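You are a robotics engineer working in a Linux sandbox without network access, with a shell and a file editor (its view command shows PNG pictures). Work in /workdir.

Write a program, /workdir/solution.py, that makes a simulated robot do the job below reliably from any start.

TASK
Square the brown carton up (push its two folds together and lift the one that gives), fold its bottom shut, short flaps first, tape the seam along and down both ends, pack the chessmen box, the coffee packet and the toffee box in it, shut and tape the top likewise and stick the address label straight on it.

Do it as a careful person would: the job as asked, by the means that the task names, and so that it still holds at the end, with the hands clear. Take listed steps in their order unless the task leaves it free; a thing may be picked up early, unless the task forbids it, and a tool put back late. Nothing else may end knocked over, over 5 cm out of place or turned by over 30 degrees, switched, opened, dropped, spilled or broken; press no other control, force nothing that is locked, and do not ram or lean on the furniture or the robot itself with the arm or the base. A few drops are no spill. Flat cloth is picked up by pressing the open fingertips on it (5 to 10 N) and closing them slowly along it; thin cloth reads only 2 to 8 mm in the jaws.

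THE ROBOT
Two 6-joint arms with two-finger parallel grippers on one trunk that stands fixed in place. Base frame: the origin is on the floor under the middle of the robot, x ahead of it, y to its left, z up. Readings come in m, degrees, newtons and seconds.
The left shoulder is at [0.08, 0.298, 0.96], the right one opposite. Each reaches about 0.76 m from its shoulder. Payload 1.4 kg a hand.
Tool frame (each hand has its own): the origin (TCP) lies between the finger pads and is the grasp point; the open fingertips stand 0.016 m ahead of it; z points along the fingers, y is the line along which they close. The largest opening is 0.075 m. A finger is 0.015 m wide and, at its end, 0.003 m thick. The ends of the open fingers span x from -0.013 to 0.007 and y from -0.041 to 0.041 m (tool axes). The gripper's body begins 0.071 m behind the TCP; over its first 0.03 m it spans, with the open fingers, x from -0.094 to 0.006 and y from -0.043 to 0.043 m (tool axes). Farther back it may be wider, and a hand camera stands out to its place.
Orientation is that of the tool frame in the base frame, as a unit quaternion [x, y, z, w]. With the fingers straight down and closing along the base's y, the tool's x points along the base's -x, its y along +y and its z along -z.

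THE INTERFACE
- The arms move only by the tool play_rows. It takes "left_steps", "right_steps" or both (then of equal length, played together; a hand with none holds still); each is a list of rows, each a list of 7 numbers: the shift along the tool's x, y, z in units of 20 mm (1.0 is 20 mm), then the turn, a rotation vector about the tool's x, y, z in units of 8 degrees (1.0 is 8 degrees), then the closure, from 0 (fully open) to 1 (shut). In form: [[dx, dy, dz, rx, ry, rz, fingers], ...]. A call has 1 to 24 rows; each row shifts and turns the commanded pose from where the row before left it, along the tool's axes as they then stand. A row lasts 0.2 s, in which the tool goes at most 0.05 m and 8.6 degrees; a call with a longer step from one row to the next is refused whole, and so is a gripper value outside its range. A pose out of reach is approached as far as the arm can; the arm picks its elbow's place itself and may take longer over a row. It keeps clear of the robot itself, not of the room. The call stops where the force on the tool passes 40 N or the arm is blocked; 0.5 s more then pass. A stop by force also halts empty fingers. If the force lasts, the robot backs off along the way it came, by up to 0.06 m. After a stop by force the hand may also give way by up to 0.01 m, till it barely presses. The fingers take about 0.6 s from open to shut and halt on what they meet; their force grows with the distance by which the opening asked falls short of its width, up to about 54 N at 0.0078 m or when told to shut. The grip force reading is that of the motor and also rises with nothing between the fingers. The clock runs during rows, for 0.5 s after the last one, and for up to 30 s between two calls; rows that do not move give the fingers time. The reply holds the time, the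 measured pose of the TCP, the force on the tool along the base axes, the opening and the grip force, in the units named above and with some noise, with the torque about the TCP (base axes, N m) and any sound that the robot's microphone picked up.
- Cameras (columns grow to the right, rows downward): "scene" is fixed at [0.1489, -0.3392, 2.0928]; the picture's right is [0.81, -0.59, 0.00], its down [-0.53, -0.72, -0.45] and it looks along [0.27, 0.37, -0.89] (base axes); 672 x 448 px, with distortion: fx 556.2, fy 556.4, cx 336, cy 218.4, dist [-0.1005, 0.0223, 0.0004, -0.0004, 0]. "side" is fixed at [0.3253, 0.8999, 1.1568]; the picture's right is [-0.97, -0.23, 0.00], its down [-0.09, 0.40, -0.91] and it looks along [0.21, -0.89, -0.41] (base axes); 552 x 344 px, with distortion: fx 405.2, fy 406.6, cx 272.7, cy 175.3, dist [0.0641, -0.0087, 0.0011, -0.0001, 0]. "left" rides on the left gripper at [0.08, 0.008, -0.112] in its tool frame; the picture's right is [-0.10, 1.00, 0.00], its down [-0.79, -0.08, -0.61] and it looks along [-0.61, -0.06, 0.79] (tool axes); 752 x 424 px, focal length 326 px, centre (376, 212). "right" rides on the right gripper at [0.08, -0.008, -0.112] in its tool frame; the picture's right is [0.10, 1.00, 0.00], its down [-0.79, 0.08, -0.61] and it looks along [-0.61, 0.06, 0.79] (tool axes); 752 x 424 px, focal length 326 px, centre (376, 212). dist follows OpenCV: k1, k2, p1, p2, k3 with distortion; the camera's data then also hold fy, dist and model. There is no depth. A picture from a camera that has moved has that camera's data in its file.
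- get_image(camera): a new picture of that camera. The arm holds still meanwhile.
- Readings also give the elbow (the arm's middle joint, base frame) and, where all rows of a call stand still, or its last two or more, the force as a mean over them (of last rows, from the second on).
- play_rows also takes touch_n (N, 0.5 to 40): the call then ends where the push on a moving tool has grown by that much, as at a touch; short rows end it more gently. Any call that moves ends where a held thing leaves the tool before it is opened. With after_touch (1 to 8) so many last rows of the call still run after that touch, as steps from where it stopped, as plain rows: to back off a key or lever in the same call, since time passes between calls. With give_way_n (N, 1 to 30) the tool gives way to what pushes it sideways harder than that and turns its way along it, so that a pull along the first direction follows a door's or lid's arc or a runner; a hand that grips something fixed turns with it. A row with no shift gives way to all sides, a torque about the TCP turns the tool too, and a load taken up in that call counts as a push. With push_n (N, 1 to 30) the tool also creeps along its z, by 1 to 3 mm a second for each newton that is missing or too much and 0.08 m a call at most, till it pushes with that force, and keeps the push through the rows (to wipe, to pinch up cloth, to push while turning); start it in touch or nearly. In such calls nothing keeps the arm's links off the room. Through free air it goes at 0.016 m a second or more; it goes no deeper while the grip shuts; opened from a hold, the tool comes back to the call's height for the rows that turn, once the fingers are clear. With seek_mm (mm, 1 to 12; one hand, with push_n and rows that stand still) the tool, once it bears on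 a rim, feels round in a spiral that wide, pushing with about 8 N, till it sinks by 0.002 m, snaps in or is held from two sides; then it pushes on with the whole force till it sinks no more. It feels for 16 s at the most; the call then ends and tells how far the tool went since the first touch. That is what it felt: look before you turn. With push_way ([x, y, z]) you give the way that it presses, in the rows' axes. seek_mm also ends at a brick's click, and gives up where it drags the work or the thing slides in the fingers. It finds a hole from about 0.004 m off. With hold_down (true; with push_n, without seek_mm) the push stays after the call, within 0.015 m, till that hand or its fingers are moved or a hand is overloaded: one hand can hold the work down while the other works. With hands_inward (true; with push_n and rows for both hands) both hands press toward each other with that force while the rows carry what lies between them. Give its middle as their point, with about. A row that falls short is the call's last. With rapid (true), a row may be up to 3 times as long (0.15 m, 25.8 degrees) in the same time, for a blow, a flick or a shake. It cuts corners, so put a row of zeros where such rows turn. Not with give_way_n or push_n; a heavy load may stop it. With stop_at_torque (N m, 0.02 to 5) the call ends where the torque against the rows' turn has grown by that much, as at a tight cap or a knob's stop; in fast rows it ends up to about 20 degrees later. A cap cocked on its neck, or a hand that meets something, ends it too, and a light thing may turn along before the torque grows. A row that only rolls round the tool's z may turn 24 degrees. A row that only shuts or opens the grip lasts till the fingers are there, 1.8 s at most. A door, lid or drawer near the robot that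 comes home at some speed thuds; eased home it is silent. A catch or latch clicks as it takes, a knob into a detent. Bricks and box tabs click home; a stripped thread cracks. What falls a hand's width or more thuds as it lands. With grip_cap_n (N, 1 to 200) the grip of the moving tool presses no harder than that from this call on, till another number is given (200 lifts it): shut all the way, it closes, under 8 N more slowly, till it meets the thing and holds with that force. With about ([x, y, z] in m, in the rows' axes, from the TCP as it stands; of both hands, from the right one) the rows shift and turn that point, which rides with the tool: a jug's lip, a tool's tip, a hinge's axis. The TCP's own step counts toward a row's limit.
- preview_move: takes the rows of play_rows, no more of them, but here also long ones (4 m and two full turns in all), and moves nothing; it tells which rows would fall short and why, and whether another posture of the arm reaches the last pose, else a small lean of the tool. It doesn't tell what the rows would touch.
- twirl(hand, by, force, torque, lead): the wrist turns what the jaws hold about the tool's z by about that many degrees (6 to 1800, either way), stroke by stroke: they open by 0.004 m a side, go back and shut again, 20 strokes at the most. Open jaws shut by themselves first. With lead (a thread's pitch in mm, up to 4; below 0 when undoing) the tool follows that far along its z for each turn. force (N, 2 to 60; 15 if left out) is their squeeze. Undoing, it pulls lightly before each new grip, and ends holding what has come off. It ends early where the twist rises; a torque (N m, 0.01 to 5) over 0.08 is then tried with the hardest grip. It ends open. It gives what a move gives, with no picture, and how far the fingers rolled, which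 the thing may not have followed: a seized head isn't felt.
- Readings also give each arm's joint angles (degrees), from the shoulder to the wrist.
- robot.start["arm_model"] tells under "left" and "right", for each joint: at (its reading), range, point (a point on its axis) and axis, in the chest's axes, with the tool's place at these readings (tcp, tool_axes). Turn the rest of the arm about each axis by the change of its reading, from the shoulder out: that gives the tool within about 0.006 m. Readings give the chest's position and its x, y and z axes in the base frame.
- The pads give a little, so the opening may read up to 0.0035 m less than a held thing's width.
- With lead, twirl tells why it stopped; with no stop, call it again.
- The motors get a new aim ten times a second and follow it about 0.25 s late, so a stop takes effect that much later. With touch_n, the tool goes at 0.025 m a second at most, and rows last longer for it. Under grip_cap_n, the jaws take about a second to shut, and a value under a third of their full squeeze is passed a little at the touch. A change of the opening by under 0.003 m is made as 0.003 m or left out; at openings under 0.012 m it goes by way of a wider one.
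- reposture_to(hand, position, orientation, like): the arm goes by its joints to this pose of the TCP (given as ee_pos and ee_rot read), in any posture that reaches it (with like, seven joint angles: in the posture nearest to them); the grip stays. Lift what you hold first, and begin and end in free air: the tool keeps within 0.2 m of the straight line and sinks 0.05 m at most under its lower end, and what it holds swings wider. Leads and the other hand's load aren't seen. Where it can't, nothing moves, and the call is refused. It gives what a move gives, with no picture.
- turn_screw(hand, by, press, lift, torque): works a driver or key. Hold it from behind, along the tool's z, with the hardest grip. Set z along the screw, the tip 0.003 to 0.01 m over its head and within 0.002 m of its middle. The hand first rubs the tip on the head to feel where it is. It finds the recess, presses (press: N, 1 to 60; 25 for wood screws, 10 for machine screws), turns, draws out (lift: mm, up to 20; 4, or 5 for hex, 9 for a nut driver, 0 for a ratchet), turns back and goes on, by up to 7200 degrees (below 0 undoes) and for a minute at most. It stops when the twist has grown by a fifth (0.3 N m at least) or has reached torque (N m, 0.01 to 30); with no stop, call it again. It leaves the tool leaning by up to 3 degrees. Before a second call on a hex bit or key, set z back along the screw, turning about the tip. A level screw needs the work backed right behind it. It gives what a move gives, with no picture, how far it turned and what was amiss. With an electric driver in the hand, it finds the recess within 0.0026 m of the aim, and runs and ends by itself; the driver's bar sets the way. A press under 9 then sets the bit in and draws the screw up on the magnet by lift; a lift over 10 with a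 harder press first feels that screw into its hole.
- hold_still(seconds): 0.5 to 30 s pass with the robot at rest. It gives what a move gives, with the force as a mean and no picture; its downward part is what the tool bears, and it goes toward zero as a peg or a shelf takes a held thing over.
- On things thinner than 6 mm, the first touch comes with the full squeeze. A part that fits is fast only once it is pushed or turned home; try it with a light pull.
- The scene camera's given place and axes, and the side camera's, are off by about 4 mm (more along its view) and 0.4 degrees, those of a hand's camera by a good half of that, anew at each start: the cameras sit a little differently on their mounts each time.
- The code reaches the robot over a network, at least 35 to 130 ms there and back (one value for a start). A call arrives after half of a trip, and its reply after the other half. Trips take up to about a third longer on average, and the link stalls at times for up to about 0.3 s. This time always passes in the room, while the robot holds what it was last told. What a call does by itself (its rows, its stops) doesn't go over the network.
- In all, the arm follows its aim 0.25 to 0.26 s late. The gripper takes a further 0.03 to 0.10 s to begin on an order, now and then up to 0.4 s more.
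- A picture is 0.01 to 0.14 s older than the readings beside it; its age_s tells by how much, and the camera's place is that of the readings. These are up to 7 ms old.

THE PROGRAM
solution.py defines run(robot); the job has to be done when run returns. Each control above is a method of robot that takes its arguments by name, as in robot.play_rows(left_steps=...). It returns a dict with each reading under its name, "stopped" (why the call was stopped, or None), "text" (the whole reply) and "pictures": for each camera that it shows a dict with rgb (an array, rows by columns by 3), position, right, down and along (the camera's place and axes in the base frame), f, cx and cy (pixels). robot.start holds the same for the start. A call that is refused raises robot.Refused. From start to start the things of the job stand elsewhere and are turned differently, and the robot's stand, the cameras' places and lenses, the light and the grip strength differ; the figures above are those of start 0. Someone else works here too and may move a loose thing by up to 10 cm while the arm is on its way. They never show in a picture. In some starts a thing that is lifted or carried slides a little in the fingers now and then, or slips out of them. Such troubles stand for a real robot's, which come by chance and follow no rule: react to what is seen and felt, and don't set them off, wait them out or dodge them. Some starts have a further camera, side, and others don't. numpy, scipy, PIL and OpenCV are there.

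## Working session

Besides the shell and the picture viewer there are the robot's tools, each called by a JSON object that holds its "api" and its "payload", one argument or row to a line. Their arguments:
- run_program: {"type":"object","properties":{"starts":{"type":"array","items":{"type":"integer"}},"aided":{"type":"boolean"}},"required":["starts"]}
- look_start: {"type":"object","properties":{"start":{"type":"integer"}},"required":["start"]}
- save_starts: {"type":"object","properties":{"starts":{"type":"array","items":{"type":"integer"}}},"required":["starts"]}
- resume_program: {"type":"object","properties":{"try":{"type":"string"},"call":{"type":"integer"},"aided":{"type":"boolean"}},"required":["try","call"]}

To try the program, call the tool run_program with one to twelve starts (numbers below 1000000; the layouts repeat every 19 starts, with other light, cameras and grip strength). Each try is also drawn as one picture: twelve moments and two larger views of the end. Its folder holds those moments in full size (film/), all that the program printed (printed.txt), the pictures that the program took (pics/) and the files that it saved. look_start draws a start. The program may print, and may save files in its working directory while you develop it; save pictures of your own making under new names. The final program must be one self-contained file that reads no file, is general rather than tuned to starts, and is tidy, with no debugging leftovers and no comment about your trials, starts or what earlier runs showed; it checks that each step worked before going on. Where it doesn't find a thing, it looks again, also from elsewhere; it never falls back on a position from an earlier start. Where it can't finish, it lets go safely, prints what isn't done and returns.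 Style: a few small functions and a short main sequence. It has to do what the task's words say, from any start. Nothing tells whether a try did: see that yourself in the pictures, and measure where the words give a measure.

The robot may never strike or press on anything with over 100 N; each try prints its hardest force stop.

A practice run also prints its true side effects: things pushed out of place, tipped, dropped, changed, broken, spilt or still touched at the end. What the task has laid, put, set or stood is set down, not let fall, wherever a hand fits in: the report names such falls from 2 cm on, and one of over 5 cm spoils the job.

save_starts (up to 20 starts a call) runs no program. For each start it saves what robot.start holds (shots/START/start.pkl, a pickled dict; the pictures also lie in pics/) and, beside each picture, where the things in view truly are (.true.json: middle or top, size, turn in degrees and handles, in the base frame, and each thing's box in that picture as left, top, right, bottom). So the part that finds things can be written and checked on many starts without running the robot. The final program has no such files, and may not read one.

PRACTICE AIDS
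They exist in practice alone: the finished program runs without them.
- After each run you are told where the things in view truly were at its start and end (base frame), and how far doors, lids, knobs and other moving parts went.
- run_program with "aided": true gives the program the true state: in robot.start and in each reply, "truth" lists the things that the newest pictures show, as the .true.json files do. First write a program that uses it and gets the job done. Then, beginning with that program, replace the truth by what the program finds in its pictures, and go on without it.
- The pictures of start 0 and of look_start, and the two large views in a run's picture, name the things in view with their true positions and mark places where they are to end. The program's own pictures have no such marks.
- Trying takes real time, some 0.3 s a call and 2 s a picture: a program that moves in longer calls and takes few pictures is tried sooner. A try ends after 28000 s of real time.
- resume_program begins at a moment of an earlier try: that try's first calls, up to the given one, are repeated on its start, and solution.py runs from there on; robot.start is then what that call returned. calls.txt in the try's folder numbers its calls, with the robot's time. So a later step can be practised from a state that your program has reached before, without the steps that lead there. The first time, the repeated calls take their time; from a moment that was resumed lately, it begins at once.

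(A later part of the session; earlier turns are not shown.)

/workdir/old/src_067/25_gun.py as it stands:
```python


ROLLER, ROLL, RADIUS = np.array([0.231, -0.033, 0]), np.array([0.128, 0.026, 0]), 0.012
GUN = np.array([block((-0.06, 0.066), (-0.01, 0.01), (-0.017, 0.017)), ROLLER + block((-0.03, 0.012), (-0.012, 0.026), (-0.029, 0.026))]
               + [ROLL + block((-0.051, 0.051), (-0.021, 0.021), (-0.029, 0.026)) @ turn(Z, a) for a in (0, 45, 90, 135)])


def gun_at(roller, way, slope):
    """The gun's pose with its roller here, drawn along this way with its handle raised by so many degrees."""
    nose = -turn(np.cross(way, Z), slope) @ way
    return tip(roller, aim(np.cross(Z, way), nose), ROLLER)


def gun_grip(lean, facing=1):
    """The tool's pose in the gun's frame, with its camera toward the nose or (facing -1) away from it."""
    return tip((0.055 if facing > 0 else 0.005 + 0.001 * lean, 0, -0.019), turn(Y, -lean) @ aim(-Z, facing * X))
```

```bash
cd /workdir && ls && wc -l src/*
```

```text
__pycache__
exp
old
pics
runs
shots
solution.py
src
start0
tools
v
  257 src/10_motion.py
  187 src/15_room.py
  175 src/20_vision.py
   69 src/22_carton.py
   27 src/25_gun.py
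  158 src/27_look.py
   22 src/30_drag.py
   46 src/35_square.py
   55 src/40_handle.py
   83 src/45_fold.py
   41 src/50_tape.py
   63 src/55_goods.py
  109 src/90_debug.py
 1292 total
```

```bash
cd /workdir && cat src/10_motion.py src/15_room.py
```

```text
from functools import lru_cache, partial
from itertools import combinations, product

import cv2
import numpy as np
from scipy.ndimage import maximum_filter1d
from scipy.spatial.distance import cdist
from scipy.spatial.transform import Rotation as Rot

HANDS = ("left", "right")
X, Y, Z = np.eye(3)


class Trouble(Exception):
    """A step didn't work."""


def require(condition, otherwise):
    if not condition:
        raise Trouble(otherwise)
    return condition


def unit(v):
    v = np.asarray(v, float)
    return v / np.linalg.norm(v)


def pose(p=(0, 0, 0), R=np.eye(3)):
    T = np.eye(4)
    T[:3, :3], T[:3, 3] = R, p
    return T


def turn(axis, degrees):
    return Rot.from_rotvec(unit(axis) * np.radians(degrees)).as_matrix()


def aim(z, x):
    """The tool's axes with the fingers along z and the camera's side toward x."""
    z = unit(z)
    y = unit(np.cross(z, x))
    return np.column_stack([np.cross(y, z), y, z])


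def at(T, p):
    return np.asarray(p, float) @ T[:3, :3].T + T[:3, 3]


inv = np.linalg.inv
DOWN = aim(-Z, -X)


def apart(A, B):
    """The distance and the angle (degrees) between two poses."""
    return np.linalg.norm(A[:3, 3] - B[:3, 3]), np.degrees(Rot.from_matrix(A[:3, :3].T @ B[:3, :3]).magnitude())


def blend(A, B, s):
    w = Rot.from_matrix(A[:3, :3].T @ B[:3, :3]).as_rotvec()
    return pose(A[:3, 3] + s * (B[:3, 3] - A[:3, 3]), A[:3, :3] @ Rot.from_rotvec(s * w).as_matrix())


class Arm:
    """Closed-form kinematics of one arm. Joint angles are in degrees, as the robot reads them."""

    STIFFNESS = np.radians([230, 230, 230, 12, 12, 12])

    def __init__(self, model, chest):
        base, shoulder, _, elbow, wrist, bend, roll = np.array(model["point"]) + chest
        q, tool = np.radians(model["at"]), pose(model["tcp"] + np.array(chest), np.array(model["tool_axes"]).T)
        self.range = np.delete(model["range"], 2, axis=0)
        self.base, self.side = np.r_[base[:2], shoulder[2]], np.sign(model["axis"][0][2])
        self.inset, self.upper, self.fore = (np.linalg.norm(d) for d in (shoulder - self.base, elbow - shoulder, wrist - elbow))
        self.crook = q[1] + q[3] - np.arccos((wrist - elbow)[2] / self.fore)
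        link = unit(np.cross(model["axis"][4], model["axis"][5]))
        link *= (bend - wrist) @ link
        self.link, self.centre = np.linalg.norm(link), at(inv(tool), wrist + link)
        self.offset, self.shift = np.zeros(6), np.zeros(3)

    def chain(self, q):
        """The tool's pose, and a point on each joint's axis with that axis."""
        a = np.radians(q)
        out = np.array([np.cos(a[0]), self.side * np.sin(a[0]), 0])
        across = np.array([-out[1], out[0], 0])
        upper, fore, link, bend = (np.sin(t) * out + np.cos(t) * Z for t in (a[1], a[1] + a[2] - self.crook, a[1:4].sum(), a[1:4].sum() + np.pi / 2))
        base, shoulder, elbow, wrist, centre = self.base + np.cumsum([self.shift, self.inset * out, self.upper * upper, self.fore * fore, self.link * link], axis=0)
        z = np.sin(a[4]) * link + self.side * np.cos(a[4]) * across
        y = np.sin(a[4]) * across - self.side * np.cos(a[4]) * link
        c, s = np.cos(a[5]), self.side * np.sin(a[5])
        R = np.column_stack([c * bend + s * y, c * y - s * bend, z])
        return pose(centre - R @ self.centre, R), np.array([base, shoulder, elbow, wrist, centre, centre]), np.array([self.side * Z, across, across, across, self.side * bend, self.side * z])

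    def solve(self, T):
        """Joint angles for a tool pose, and how many degrees they keep from their limits (below 0: out of reach)."""
        reach = at(T, self.centre) - self.base - self.shift
        yaw = np.arctan2(reach[1], reach[0])
        out, across = np.array([[np.cos(yaw), np.sin(yaw), 0], [-np.sin(yaw), np.cos(yaw), 0]])
        z = T[:3, 2]
        pitch = np.pi - np.arctan2(z @ out, -z[2])
        bend = np.cos(pitch) * out - np.sin(pitch) * Z
        r, h = reach @ out - self.inset - self.link * np.sin(pitch), reach[2] - self.link * np.cos(pitch)
        cosine = (r * r + h * h - self.upper ** 2 - self.fore ** 2) / (2 * self.upper * self.fore)
        elbow = np.arccos(np.clip(cosine, -1, 1))
        shoulder = np.arctan2(r, h) - np.arctan2(self.fore * np.sin(elbow), self.upper + self.fore * np.cos(elbow))
        roll = self.side * np.arctan2(-T[:3, 1] @ bend, T[:3, 0] @ bend)
        q = np.degrees([self.side * yaw, shoulder, elbow + self.crook, pitch - shoulder - elbow - self.crook, np.arccos(np.clip(self.side * z @ across, -1, 1)), roll])
        read = q - self.offset
        return q, min((read - self.range[:, 0]).min(), (self.range[:, 1] - read).min(), (0.985 - cosine) * 150)

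    def sense(self, T):
        """The true joint angles at which the robot reads this pose."""
        return self.solve(pose(self.shift) @ T)[0] + self.offset

    def jacobian(self, q):
        T, points, axes = self.chain(q)
        return np.vstack([np.cross(axes, T[:3, 3] - points).T, axes.T])

    def order(self, T, wrench):
        """The pose to command so that the soft arm is truly at T while it exerts this force and torque."""
        q, margin = self.solve(T)
        if margin < -3:
            raise Trouble("a pose is out of reach")
        q = q - self.offset + wrench @ self.jacobian(q) / self.STIFFNESS
        return pose(-self.shift) @ self.chain(np.clip(q, self.range[:, 0] + [1, 1, 18, 1, 1, 1], self.range[:, 1] - 1))[0]


class Step:
    """A pose of the tool with the force that a point of the tool exerts there."""

    def __init__(self, T, force=(0, 0, 0), point=(0, 0, 0.016)):
        self.T, self.wrench = T, np.r_[force, np.cross(T[:3, :3] @ point, force)]

    def toward(self, other, s):
        step = Step(blend(self.T, other.T, s))
        step.wrench = self.wrench + s * (other.wrench - self.wrench)
        return step


def camera_pose(picture):
    return pose(picture["position"], Rot.from_matrix(np.column_stack([picture[k] for k in ("right", "down", "along")])).as_matrix())


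class Body:
    """Moves both hands through true poses and keeps the latest readings."""

    def __init__(self, robot):
        self.robot, self.now, self.heard = robot, robot.start, ""
        self.arm = {h: Arm(self.now["arm_model"][h], self.now["chest position"]) for h in HANDS}
        self.told = {h: self.read(h) for h in HANDS}
        self.goal = {h: Step(self.told[h]) for h in HANDS}
        self.closure = {h: 0.0 for h in HANDS}
        self.load = {h: (0, np.zeros(3)) for h in HANDS}
        self.lens = {h: inv(self.told[h]) @ camera_pose(self.now["pictures"][h]) for h in HANDS}
        self.mount = {camera: np.zeros(6) for camera in self.now["pictures"]}

    def read(self, hand):
        return pose(self.now[hand + "_ee_pos"], Rot.from_quat(self.now[hand + "_ee_rot"]).as_matrix())

    def joints(self, hand):
        return self.arm[hand].sense(self.read(hand))

    def tool(self, hand):
        return self.arm[hand].chain(self.joints(hand))[0]

    def force(self, hand):
        return np.array(self.now[hand + "_ft_force"])

    def opening(self, hand):
        return self.now[hand + "_opening"]

    def picture(self, camera):
        return self.robot.get_image(camera=camera)["pictures"][camera]

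    def play(self, tracks, **options):
        """Play the steps, one a row where they are short enough."""
        lines = [{h: self.told[h] for h in tracks}]
        for steps in zip(*tracks.values()):
            last = lines[-1]
            orders = {h: self.arm[h].order(s.T, s.wrench + Step(s.T, self.load[h][0] * Z, self.load[h][1]).wrench) for h, s in zip(tracks, steps)}
            n = 1 + int(max(max(np.array(apart(last[h], orders[h])) / (0.048, 8.4)) for h in tracks))
            lines += [{h: blend(last[h], orders[h], (k + 1) / n) for h in tracks} for k in range(n)]
        for first in range(0, len(lines) - 1, 24):
            part, rows = lines[first:first + 25], {}
            for h in tracks:
                shifts = [inv(a[h]) @ b[h] for a, b in zip(part, part[1:])]
                rows[h + "_steps"] = [np.r_[D[:3, 3] / 0.02, Rot.from_matrix(D[:3, :3]).as_rotvec(degrees=True) / 8, self.closure[h]].tolist() for D in shifts]
            self.now = self.robot.play_rows(**rows, **options)
            self.heard += str(self.now.get("heard", ""))
            why = self.now["stopped"] or next((f"{k}: {v}" for k, v in self.now.items() if "out of reach" in k), None)
            for h, track in tracks.items():
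                self.told[h], self.goal[h] = (self.read(h), Step(self.tool(h))) if why else (part[-1][h], track[-1])
            if why:
                raise Trouble(why)

    def move(self, speed=0.15, spin=35, rest=0, **ways):
        """Each named hand goes straight through its poses or steps; the hands keep time with each other."""
        ways = {h: [self.goal[h]] + [s if isinstance(s, Step) else Step(s) for s in (w if isinstance(w, list) else [w])] for h, w in ways.items()}
        tracks = {h: [] for h in ways}
        for i in range(1, max(map(len, ways.values()))):
            legs = {h: (w[min(i - 1, len(w) - 1)], w[min(i, len(w) - 1)]) for h, w in ways.items()}
            seconds = max(max(np.array(apart(a.T, b.T)) / (speed, spin)) + np.linalg.norm(a.wrench[:3] - b.wrench[:3]) / 20 for a, b in legs.values())
            n = max(1, int(np.ceil(seconds / 0.2 - 1e-6)))
            for h, (a, b) in legs.items():
                tracks[h] += [a.toward(b, (k + 1) / n) for k in range(n)]
        self.play({h: t + t[-1:] * rest for h, t in tracks.items()})

    def swing(self, hand, way, speed=0.2, spin=38, rest=0):
        """Go through these joint angles on straight lines of the joints."""
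        arm, track = self.arm[hand], []
        for q0, q1 in zip(way, way[1:]):
            poses = [arm.chain(q)[0] for q in np.linspace(q0, q1, 11)]
            n = int(np.ceil(50 * max(max(d / speed, a / spin) for d, a in map(apart, poses, poses[1:])))) or 1
            track += [Step(arm.chain(q)[0]) for q in np.linspace(q0, q1, n + 1)[1:]]
        self.play({hand: track + track[-1:] * rest})

    def settle(self, hand):
        """In free air: make the commanded pose a known one again."""
        T = self.read(hand)
        self.now = self.robot.reposture_to(hand=hand, position=T[:3, 3].tolist(), orientation=Rot.from_matrix(T[:3, :3]).as_quat().tolist(), like=self.now[hand + "_joint angles"])
        self.told[hand], self.goal[hand] = T, Step(self.tool(hand))

    def wait(self, seconds):
        self.now = self.robot.hold_still(seconds=seconds)

    def grip(self, hand, closure, rows=1, **options):
        self.closure[hand] = closure
        self.play({hand: [self.goal[hand]] * rows}, **options)


TIP = 0.016


def tip(p, R, point=(0, 0, TIP)):
    """The tool pose that puts this point of the tool at p."""
    return pose(np.asarray(p) - R @ point, R)


def up(T, height):
    return pose(height * Z) @ T


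def back(T, distance):
    return T @ pose(-distance * Z)


def heading(T):
    return np.degrees(np.arctan2(T[1, 0], T[0, 0]))


def spun(axis, degrees):
    return pose(R=turn(axis, degrees))


def leaning(azimuth, lean, tilt=0):
    """Tool axes with the fingers pointing down and toward an azimuth, the camera behind and below them."""
    return turn(Z, azimuth) @ turn(Y, -lean) @ turn(X, tilt) @ DOWN


def hand_balls():
    """Balls (x, y, z, radius, finger's side) that fill the gripper, in its tool frame."""
    balls = [(x, y, -0.084, 0.015, 0) for x in np.linspace(-0.082, -0.006, 5) for y in np.linspace(-0.031, 0.031, 4)]
    balls += [(-0.044, 0, z, 0.03, 0) for z in (-0.115, -0.14, -0.166)]
    balls += [(x, 0, -0.126, 0.007, 0) for x in (0, 0.02, 0.04, 0.06)] + [(0.09, 0, -0.126, 0.021, 0)]
    for depth in (0.002, 0.012, 0.024, 0.036, 0.048, 0.06, 0.074):
        r, back = 0.0015 + 0.12 * depth, -0.001 - 0.7 * depth - 5.5 * depth ** 2
        balls += [(x, side * r, TIP - depth, r, side) for side in (-1, 1) for x in np.linspace(0.007 - r, back, 2 + int(depth / 0.015))]
    return np.array(balls)


HAND = hand_balls()


CUBE = np.array([[i, j, k] for i in (0, 1) for j in (0, 1) for k in (0, 1)])
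EDGES = np.array([(a, a | bit) for a in range(8) for bit in (1, 2, 4) if not a & bit])


def block(x, y, z):
    """The corners of a box with these spans."""
    return np.where(CUBE, [x[1], y[1], z[1]], [x[0], y[0], z[0]]).astype(float)


TRUNK = np.array([block((-0.12, 0.16), (-0.47, 0.47), (0.79, 0.877)), block((-0.08, 0), (-0.04, 0.04), (0.87, 2))]
                 + [block((0.02, 0.12), (y - 0.045, y + 0.045), (0.87, 1)) for y in (-0.3, 0.3)])


def balls(arm, q, gap):
    """Centres and radii of balls that fill the hand, wrist and forearm."""
    T, points, axes = arm.chain(q)
    elbow, wrist, centre = points[2:5]
    behind = -arm.side * axes[4]
    links = [centre + 0.07 * behind, (centre + wrist) / 2 + 0.055 * behind, *np.linspace(wrist, elbow, 7)]
    return np.vstack([at(T, HAND[:, :3] + np.outer(HAND[:, 4], gap / 2 * Y)), links]), np.r_[HAND[:, 3], [0.037] * len(links)]


def hulls(arm, q, gap):
    """Convex shapes that hold the fingers, the hand and the links."""
    centres, radii = balls(arm, q, gap)
    T, points, _ = arm.chain(q)
    cubes = np.r_[centres, points[1:2]][:, None] + np.r_[radii + 0.005, 0.045][:, None, None] * (2 * CUBE - 1) @ T[:3, :3].T
    hand, links = cubes[:len(HAND)], cubes[len(HAND):]
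    return [part.reshape(-1, 3) for part in (hand[HAND[:, 4] < 0], hand[HAND[:, 4] > 0], hand[:23], hand[23:28], np.r_[hand[22:23], links[:3]], links[2:-1], links[-2:])]


def distances(points, boxes):
    """How far each point lies outside each box."""
    sides = boxes[:, [4, 2, 1]] - boxes[:, :1]
    size = np.linalg.norm(sides, axis=2)
    axes = sides / size[..., None]
    d = np.abs((points @ axes.reshape(-1, 3).T).reshape(len(points), -1, 3) - np.einsum("bij,bj->bi", axes, boxes.mean(1))) - size / 2
    return np.linalg.norm(np.maximum(d, 0), axis=2) + np.minimum(d.max(2), 0)


LATTICE = np.prod(1 - np.abs(np.array(list(product(np.linspace(0, 1, 5), repeat=3)))[:, None] - CUBE), axis=2)


class Thing:
    """Boxes in a frame of their own; the first so many of them show in its colour."""

    def __init__(self, T, parts, colour=None, coloured=None):
        self.pose, self.parts, self.colour, self.coloured = T, np.reshape(parts, (-1, 8, 3)), colour, coloured
        self.size = np.ptp(self.parts[0], axis=0)

    def boxes(self):
        return at(self.pose, self.parts)

    solid = boxes

    def moved(self, T):
        return Thing(T, self.parts, self.colour, self.coloured)

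    def varied(self, x):
        return self.moved(self.pose @ nudge(x))

    def spread(self, normal=Z):
        """How far the thing may be from its known pose when it slides and turns in a plane."""
        across = np.abs(normal @ self.pose[:3, :3]).round()
        return np.r_[0.001 + 0.015 * (1 - across), 0.3 + 8 * across]


class Room:
    """What stands around the robot, the places planned for the work, and ways that keep clear."""

    def __init__(self, body):
        self.body, self.things, self.places, self.held = body, {}, {}, {h: np.zeros((0, 4)) for h in HANDS}

    def besides(self, **things):
        """This room with some things added or replaced, for planning."""
        room = Room(self.body)
        room.things = {**self.things, **things}
        return room

    def spare(self, thing, skip=(), overhang=0.0):
        """The room that a thing would have on the table."""
        points = (LATTICE @ thing.solid()).reshape(-1, 3)
        low, high = self.things["table"].parts[0, [0, 7], :2]
        others = np.concatenate([t.solid() for name, t in self.things.items() if name not in (*skip, "table")])
        return min(distances(points, others).min(), np.minimum(points[:, :2] - low, high - points[:, :2]).min() + overhang)

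    def shape(self, hand, q, gap=None):
        arm = self.body.arm[hand]
        centres, radii = balls(arm, q, self.body.opening(hand) if gap is None else gap)
        return np.vstack([centres, at(arm.chain(q)[0], self.held[hand][:, :3])]), np.r_[radii, self.held[hand][:, 3]]

    def gauge(self, hand, skip=(), gap=None):
        """A function that tells the room left around this arm at given joint angles."""
        boxes = np.concatenate([thing.boxes() for name, thing in self.things.items() if name not in skip])
        other = HANDS[hand == "left"]
        theirs, sizes = self.shape(other, self.body.joints(other))

        def clearance(q):
            centres, radii = self.shape(hand, q, gap)
            if "fingers" in skip:
                radii[:len(HAND)][HAND[:, 2] > -0.04] = -1
            upper = np.linspace(*self.body.arm[hand].chain(q)[1][1:3], 7)
            own = min((distances(centres, TRUNK).min(1) - radii).min(), (cdist(centres[:28], upper).min(1) - radii[:28]).min() - 0.042)
            if own < 0.04:
                read, fat = balls(self.body.arm[hand], q - self.body.arm[hand].offset, gap or 0)
                own = min(own, (distances(read - self.body.arm[hand].shift, TRUNK).min(1) - fat).min() - 0.009)
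            near = min((distances(centres, boxes).min(1) - radii).min(), 4 * own)
            return near if other in skip else min(near, (cdist(centres, theirs) - radii[:, None] - sizes).min())
        return clearance

    def choose(self, options, skip=(), gap=None, least=0.15):
        """Of options (poses by hand, handicap, result), the result of the one that the arms take most easily, or None."""
        gauges = {h: self.gauge(h, (*skip, *HANDS), gap) for h in HANDS}
        best, chosen = -np.inf, None
        for ways, handicap, result in sorted(options, key=lambda option: option[1]):
            ease, needed, postures = 1, max(least, best + handicap), []
            for hand, T in ((h, T) for h, poses in ways.items() for T in poses if ease > needed):
                q, margin = self.body.arm[hand].solve(T)
                ease = min(ease, margin / 15, (80 - abs(q[4] - 90)) / 15)
                postures.append((hand, q))
            for hand, q in postures:
                ease = min(ease, gauges[hand](q) / 0.015) if ease > needed else ease
            if ease > needed:
                best, chosen = ease - handicap, result
                self.ease = (round(float(ease), 2), round(float(handicap), 2))  # dbg
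        return chosen

    def travel(self, hand, T, keep=0.025, skip=(), **pace):
        """Take the hand to a pose through free air."""
        arm = self.body.arm[hand]
        clearance = self.gauge(hand, skip, max(self.body.opening(hand), 0.075 * (1 - self.body.closure[hand])))
        for margin in (keep, keep / 2, keep / 5):
            way = find_way(arm, clearance, self.body.goal[hand].T, T, margin)
            if way:
                return self.body.swing(hand, way, **pace)
            print("   travel", hand, "lacks", margin)  # dbg
        raise Trouble(f"there is no free way for the {hand} hand")


LEVERS = np.radians([0.4, 0.4, 0.35, 0.25, 0.2, 0.12])


def find_way(arm, clearance, start, goal, keep):
    """Joint angles between which straight moves keep clear, found by growing a tree from either end."""
    rng = np.random.default_rng(0)
    ends = np.array([arm.solve(start)[0], arm.solve(goal)[0]])
    tight = np.array([clearance(q) for q in ends]) - 0.003

    def free(a, b):
        qs = rng.permutation(np.linspace(a, b, 2 + int(np.abs(a - b) @ LEVERS / 0.015)))
        return all(clearance(q) >= min(keep, *(tight + 0.12 * np.abs(ends - q) @ LEVERS)) for q in qs)

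    if free(*ends):
        return list(ends)
    trees = [[[q]] for q in ends]
    for n in range(600):
        tree, other = trees[n % 2], trees[1 - n % 2]
        branch = tree[-1] if n < 8 else tree[rng.integers(len(tree))]
        spread = rng.normal(0, rng.uniform(0.2, 1), 6) * (n >= 8)
        q, margin = arm.solve(pose(0.04 * Z + 0.08 * spread[:3]) @ arm.chain(branch[-1])[0] @ nudge(spread * [0, 0, 0, 20, 20, 20]))
        if margin > 3 and free(branch[-1], q):
            tree.append(branch + [q])
            nearest = min(other, key=lambda b: np.abs(b[-1] - q) @ LEVERS)
            for mate in (nearest, other[-1]):
                if free(q, mate[-1]):
                    way = (tree[-1] + mate[::-1])[::1 - n % 2 * 2]
                    for k in range(len(way) - 2, 0, -1):
                        if free(way[k - 1], way[k + 1]):
                            del way[k]
                    return way
    return None
```

```bash
cd /workdir && cat src/20_vision.py src/22_carton.py src/25_gun.py
```

```text
def ramp(value, low, high):
    return np.clip((value - low) / (high - low), 0, 1)


def nudge(x):
    """A pose from a shift and a rotation vector in degrees."""
    return pose(x[:3], Rot.from_rotvec(np.radians(x[3:6])).as_matrix())


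def sample(image, uv):
    flat = np.asarray(uv, np.float32).reshape(len(uv), -1, 2)
    return cv2.remap(image, flat[..., 0], flat[..., 1], cv2.INTER_LINEAR, borderValue=np.nan).reshape(np.shape(uv)[:-1])


class View:
    """A picture, its camera and the part of it that the robot hides."""

    def __init__(self, body, camera):
        picture = body.picture(camera)
        self.body, self.camera, self.given = body, camera, camera_pose(picture)
        self.focal = np.array([picture["f"], picture.get("fy", picture["f"])])
        self.centre = np.array([picture["cx"], picture["cy"]]) - 0.5
        self.dist = picture.get("dist", np.zeros(5))
        self.read = {h: arm.sense(self.given @ inv(body.lens[h]) if h == camera else body.read(h)) - arm.offset for h, arm in body.arm.items()}
        self.gaps = {h: body.opening(h) for h in HANDS}
        rgb = cv2.GaussianBlur(picture["rgb"].astype(np.float32), (0, 0), 0.7)
        self.size = rgb.shape[:2]
        self.place()
        table = self.cover([block((0.2, 0.8), (-0.5, 0.7), (TABLE, TABLE))]) & ~self.hidden
        grey = (np.ptp(rgb, axis=2) < 0.2 * rgb.max(2)) & (rgb.max(2) > 60)
        grey = rgb[grey & table if (grey & table).sum() > 2000 else grey]
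        self.rgb = rgb / (np.median(grey / grey.mean(1, keepdims=True), axis=0) * np.median(grey) if len(grey) else np.float32(150))

    def eye(self):
        T = self.given
        if self.camera in HANDS:
            arm = self.body.arm[self.camera]
            T = arm.chain(self.read[self.camera] + arm.offset)[0] @ self.body.lens[self.camera]
        return T @ nudge(self.body.mount[self.camera])

    def place(self):
        self.pose = self.eye()
        self.hidden = self.cover([*TRUNK] + [s for h, arm in self.body.arm.items() for s in hulls(arm, self.read[h] + arm.offset, self.gaps[h])])

    def pixels(self, p):
        """Where points in the camera's own frame show."""
        k1, k2, p1, p2, k3 = self.dist
        x, y = np.moveaxis(p[..., :2] / np.maximum(p[..., 2:], 0.004), -1, 0)
        r = np.minimum(x * x + y * y, 1.5)
        g = 1 + r * (k1 + r * (k2 + r * k3))
        return np.stack([x * g + 2 * p1 * x * y + p2 * (r + 2 * x * x), y * g + p1 * (r + 2 * y * y) + 2 * p2 * x * y], -1) * self.focal + self.centre

    def local(self, p):
        return at(inv(self.pose), p)

    def project(self, p):
        return self.pixels(self.local(p))

    def cover(self, shapes):
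        """The mask of convex shapes, given by their corners."""
        mask = np.zeros(self.size, np.uint8)
        for p in map(self.local, shapes):
            front, behind = p[p[:, 2] > 0.03], p[p[:, 2] <= 0.03, None]
            if len(front):
                cuts = front + (behind - front) * (front[:, 2:] - 0.03) / (front - behind)[..., 2:]
                cv2.fillConvexPoly(mask, cv2.convexHull(self.pixels(np.vstack([front, *cuts])).round().astype(np.int32)), 1)
        return mask > 0

    def score(self, colour, cover=()):
        """How much each pixel has of a colour; NaN where it is hidden."""
        r, g, b = np.moveaxis(self.rgb, -1, 0)
        warmth, hue = (r - b) / (np.maximum(r, b) + 0.08), (g - b) / np.maximum(r - b, 0.01)
        ramps = {"brown": [(warmth, 0.1, 0.45), (hue, 0.36, 0.5)], "wood": [(warmth, 0.1, 0.45), (hue, 0.15, 0.3)],
                 "red": [(warmth, 0.1, 0.5), (hue, 0.35, 0.2)], "warm": [(warmth, 0.1, 0.6)], "blue": [(warmth, -0.14, -0.42)],
                 "grey": [(abs(warmth), 0.35, 0.1), (g, 0.35, 0.55)], "white": [(b, 0.45, 1.1)]}[colour]
        return np.where(self.hidden | self.cover(cover), np.nan, np.prod([ramp(*args) for args in ramps], axis=0)).astype(np.float32)


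def outline(view, boxes, spacing=4):
    """Points on the silhouette of boxes, as weights on their corners, with their outward normals."""
    corners = boxes.reshape(-1, 3)
    pairs = (EDGES + 8 * np.arange(len(boxes))[:, None, None]).reshape(-1, 2)
    along = np.diff(view.pixels(corners)[pairs], axis=1)[:, 0]
    length = np.linalg.norm(along, axis=1)
    counts = np.minimum(length / spacing, 24).astype(int) * (length > 2 * spacing) * (corners[pairs, 2] > 0.02).all(1)
    edge = np.repeat(np.arange(len(pairs)), counts)
    s = np.concatenate([(np.arange(n) + 0.5) / max(n, 1) for n in counts])
    weights = np.zeros((len(edge), len(corners)))
    weights[np.arange(len(edge))[:, None], pairs[edge]] = np.column_stack([1 - s, s])
    uv = view.pixels(weights @ corners)
    normal = along[edge][:, ::-1] * [1, -1] / length[edge, None]
    covered = np.zeros((2, len(uv)), bool)
    for box in boxes:
        hull = cv2.convexHull(view.pixels(box).astype(np.float32))[:, 0]
        side = np.roll(hull, -1, 0) - hull
        for gap in (0.05, 3, -0.05, -3):
            d = (uv + gap * normal)[:, None] - hull
            covered[int(gap < 0)] |= (side[:, 0] * d[..., 1] - side[:, 1] * d[..., 0] >= 0).all(1)
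    normal[covered[0]] *= -1
    keep = covered[0] != covered[1]
    return weights[keep], normal[keep]


def match(view, score, boxes, reach):
    """Pairs outline points with the nearest clear fall of the score; also tells how many of them are in view."""
    weights, normal = outline(view, boxes)
    p = weights @ boxes.reshape(-1, 3)
    scale = view.focal[0] / p[:, 2]
    reach = np.clip(reach * scale, 2.5, 60)
    steps = np.arange(-4.5 - int(reach.max(initial=3)), 5 + int(reach.max(initial=3)), 0.5)
    line = view.pixels(p)[:, None] + steps[:, None] * normal[:, None]
    values = sample(score, line) if len(p) else line[..., 0]
    near = values[:, 5:-11] + values[:, 7:-9] - values[:, 9:-7] - values[:, 11:-5]
    wide = values[:, 2:-14] - values[:, 14:-2]
    merit = np.nan_to_num((near + wide) * (wide > 0.25))
    far = np.abs(steps[8:-8]) / reach[:, None]
    merit *= (merit >= maximum_filter1d(merit, 7)) * (far < 1) * (1 - 0.6 * far)
    found = merit.max(1) > 0
    target = line[np.arange(len(p)), merit.argmax(1) + 8]
    return [a[found] for a in (weights, normal, target, reach)], np.isfinite(wide[:, wide.shape[1] // 2]).sum()


def fit(views, scores, model, spread, reaches):
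    """Adjust x from zero until model(x), boxes in each camera's frame, lies on the pictured outlines.

    Returns x and the share of the outline that is met."""
    x = np.zeros(len(spread))
    for reach in reaches:
        seen, shown = zip(*(match(view, score, boxes, reach) for view, score, boxes in zip(views, scores, model(x))))

        def misses(x):
            return np.concatenate([((v.pixels(w @ b.reshape(-1, 3)) - t) * n).sum(1) / r for v, b, (w, n, t, r) in zip(views, model(x), seen)])

        r, step = misses(x), 0 * x
        J = np.column_stack([(misses(x + 0.01 * d) - r) / 0.01 for d in np.diag(spread)])
        for scale in (1, 0.5, 0.3, 0.2, 0.2, 0.2):
            w = 3 / (1 + ((r + J @ step) / scale) ** 2) ** 1.5
            H = J.T * w @ J + np.eye(len(x))
            step = -np.linalg.solve(H, J.T @ (w * r) + x / spread)
        x += step * spread
    return x, (np.abs(misses(x)) < 0.5).sum() / max(sum(shown), 15)


CELL = 0.005


def cells(x, y, z):
    return np.stack(np.broadcast_arrays(*np.mgrid[x[0]:x[1] + CELL / 2:CELL, y[0]:y[1] + CELL / 2:CELL], z), -1)


def fuse(views, scores, points):
    """The mean score of points over the views that show them, the steeper the weightier; NaN where none does."""
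    layers = np.array([sample(score, view.project(points)) for view, score in zip(views, scores)])
    rays = np.array([view.pose[:3, 3] - points for view in views]) ** 2
    weights = np.isfinite(layers) * (rays[..., 2] / rays.sum(-1)) ** 2
    return np.nansum(layers * weights, 0) / np.where(weights.any(0), weights.sum(0), np.nan)


def search(views, scores, thing, area, yaws, taken=TRUNK):
    """The thing, shifted within an area and turned so that its colour fills it and doesn't surround it."""
    solid, middle = thing.solid(), thing.pose[:3, 3] * (1, 1, 0)
    low, high = solid[..., 2].min(), solid[..., 2].max()
    n = 5 + int(np.linalg.norm((solid - middle)[..., :2], axis=-1).max() / CELL)
    rim, places = np.array([-n, n]) * CELL, cells(*area, low + 0.004)
    merit = np.tile(-1.0 * (distances(places.reshape(-1, 3), taken).min(1) < 0.012).reshape(places.shape[:2]), (len(yaws), 1, 1))
    for z in low + (high - low) * np.linspace(0.8, 0.1, 1 + int((high - low) / 0.07)):
        layer, local = np.nan_to_num(fuse(views, scores, cells(*(area + rim), z)), nan=0.4), cells(rim, rim, z)
        for sums, yaw in zip(merit, yaws):
            d = distances(middle + local.reshape(-1, 3) @ turn(Z, yaw), solid).min(1).reshape(local.shape[:2])
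            inside, ring = d < 0.001, (d > 0.004) & (d < 0.018)
            sums += cv2.filter2D(layer, -1, inside / inside.sum() - ring / ring.sum())[n:, n:][:len(sums), :sums.shape[1]]
    k, i, j = np.unravel_index(merit.argmax(), merit.shape)
    return thing.moved(pose(places[i, j] * (1, 1, 0), turn(Z, yaws[k])) @ pose(-middle) @ thing.pose)


TABLE = 0.74
LONG, WIDE, CARD, FLAP = 0.22, 0.15, 0.0035, 0.075
RIM = (0.0507, 0.047)
TOP, SHUT = RIM[0] + CARD, (90, 90, 90, 90)


class Carton:
    """x runs along the seam and z along the tube. Sides 0 to 3 face -y, +x, +y and -x; folds are in degrees, inward."""

    colour, coloured = "brown", None

    def __init__(self, T, angle=90, under=(0, 0, 0, 0), over=(0, 0, 0, 0)):
        self.pose, self.angle, self.under, self.over = T, angle, np.array(under, float), np.array(over, float)

    def wall(self, side):
        """The frame at the middle of a wall's inner face, with y inward."""
        middle = (-WIDE / 2 * turn(Z, self.angle) @ X, LONG / 2 * X)[side % 2]
        return self.pose @ spun(Z, side // 2 * 180) @ pose(middle, turn(Z, side % 2 * self.angle))

    def flap(self, side, fold=None, under=False):
        """The frame at the middle of a flap's crease, with y inward and z along the flap."""
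        fold = (self.under if under else self.over)[side] if fold is None else fold
        return self.wall(side) @ spun(Y, 180 * under) @ pose(RIM[side % 2] * Z, turn(X, -fold))

    def boxes(self):
        return at(self.pose, panels(self.angle, tuple(self.under), tuple(self.over)))

    def moved(self, T):
        return Carton(T, self.angle, self.under, self.over)

    def solid(self):
        corners = at(inv(self.pose), self.boxes().reshape(-1, 3))
        return at(self.pose, [block(*zip(corners.min(0), corners.max(0)))])

    def varied(self, x):
        rise = abs(self.pose[2, 1]) * WIDE / 2 * np.diff(np.sin(np.radians([self.angle, self.angle + x[6]])))
        return Carton(up(self.pose @ nudge(x), rise), self.angle + x[6], self.under + x[7:11], self.over + x[11:15])

    def spread(self, normal=Z):
        folds = np.r_[self.under, self.over]
        return np.r_[Thing.spread(self, normal), 0.3 + 8 * (folds[::2].max() < 80), 1 + 8 * (folds > 15)]

    def __repr__(self):  # dbg
        return f"{self.pose[:3, 3].round(3)} yaw={heading(self.pose):.1f} z={self.pose[:3, 2].round(2)} a={self.angle:.0f} un={self.under.round().astype(int)} ov={self.over.round().astype(int)}"  # dbg

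    def renamed(self, R):
        """The same carton, described in that one of its frames which is nearest to these axes."""
        order = [2, 1, 0, 3]
        flipped = Carton(self.pose @ spun(X, 180), 180 - self.angle, self.over[order], self.under[order])
        turned = [Carton(c.pose @ spun(Z, 180), c.angle, np.roll(c.under, 2), np.roll(c.over, 2)) for c in (self, flipped)]
        return max([self, flipped] + turned, key=lambda c: np.sum(c.pose[:3, :3] * R))


@lru_cache
def panels(angle, under, over):
    """The walls and flaps as boxes in the carton's frame."""
    carton, boxes = Carton(np.eye(4), angle, under, over), []
    for side in range(4):
        half, rim = (LONG, WIDE)[side % 2] / 2, RIM[side % 2]
        boxes.append(at(carton.wall(side), block((-half, half), (-CARD, 0), (-rim, rim))))
        boxes += [at(carton.flap(side, under=end), block((0.003 - half, half - 0.003), (-CARD, 0), (0, FLAP))) for end in (True, False)]
    return np.array(boxes)


def on_flap(along, out, skew, facing):
    """The tool's pose in a flap's frame, with the jaws on its two faces."""
    return tip((along, -CARD / 2, out), turn(Y, skew) @ aim(-Z, facing * X))


ROLLER, ROLL, RADIUS = np.array([0.231, -0.033, 0]), np.array([0.128, 0.026, 0]), 0.012
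GUN = [block((-0.06, 0.066), (-0.011, 0.011), (-0.017, 0.017)),
       *(ROLL + block((-0.051, 0.051), (-0.021, 0.021), (-0.029, 0.026)) @ turn(Z, a) for a in (0, 45, 90, 135)),
       ROLLER + block((-0.06, 0.012), (-0.012, 0.026), (-0.029, 0.026))]


def gun_at(roller, way, slope):
    """The gun's pose with its roller here, drawn along this way with its handle raised by so many degrees."""
    nose = -turn(np.cross(way, Z), slope) @ way
    return tip(roller, aim(np.cross(Z, way), nose), ROLLER)


def gun_grip(lean, facing=1):
    """The tool's pose in the gun's frame, with its camera toward the nose or (facing -1) away from it."""
    return tip((0.055 if facing > 0 else 0.005 + 0.001 * lean, 0, -0.019), turn(Y, -lean) @ aim(-Z, facing * X))


def brick(size, colour):
    return Thing(pose((0, 0, TABLE + size[2] / 2)), (CUBE - 0.5) * size, colour)


GOODS = {"chessmen box": brick((0.125, 0.055, 0.042), "wood"), "coffee packet": brick((0.105, 0.056, 0.04), "red"), "toffee box": brick((0.09, 0.05, 0.034), "blue")}
MODELS = {"carton": Carton(pose((0, 0, TABLE + 0.0063), aim(-X, -Y)), 2), "gun": Thing(pose((0, 0, TABLE + 0.029)), GUN, "warm", 5),
          "label": Thing(pose((0, 0, TABLE + 0.075)), block((-0.057, 0.057), (-0.038, 0.038), (0, 0.0003)), "white"), **GOODS}
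FEEDER = block((-0.033, 0.085), (-0.06, 0.06), (-0.075, -0.001))
```

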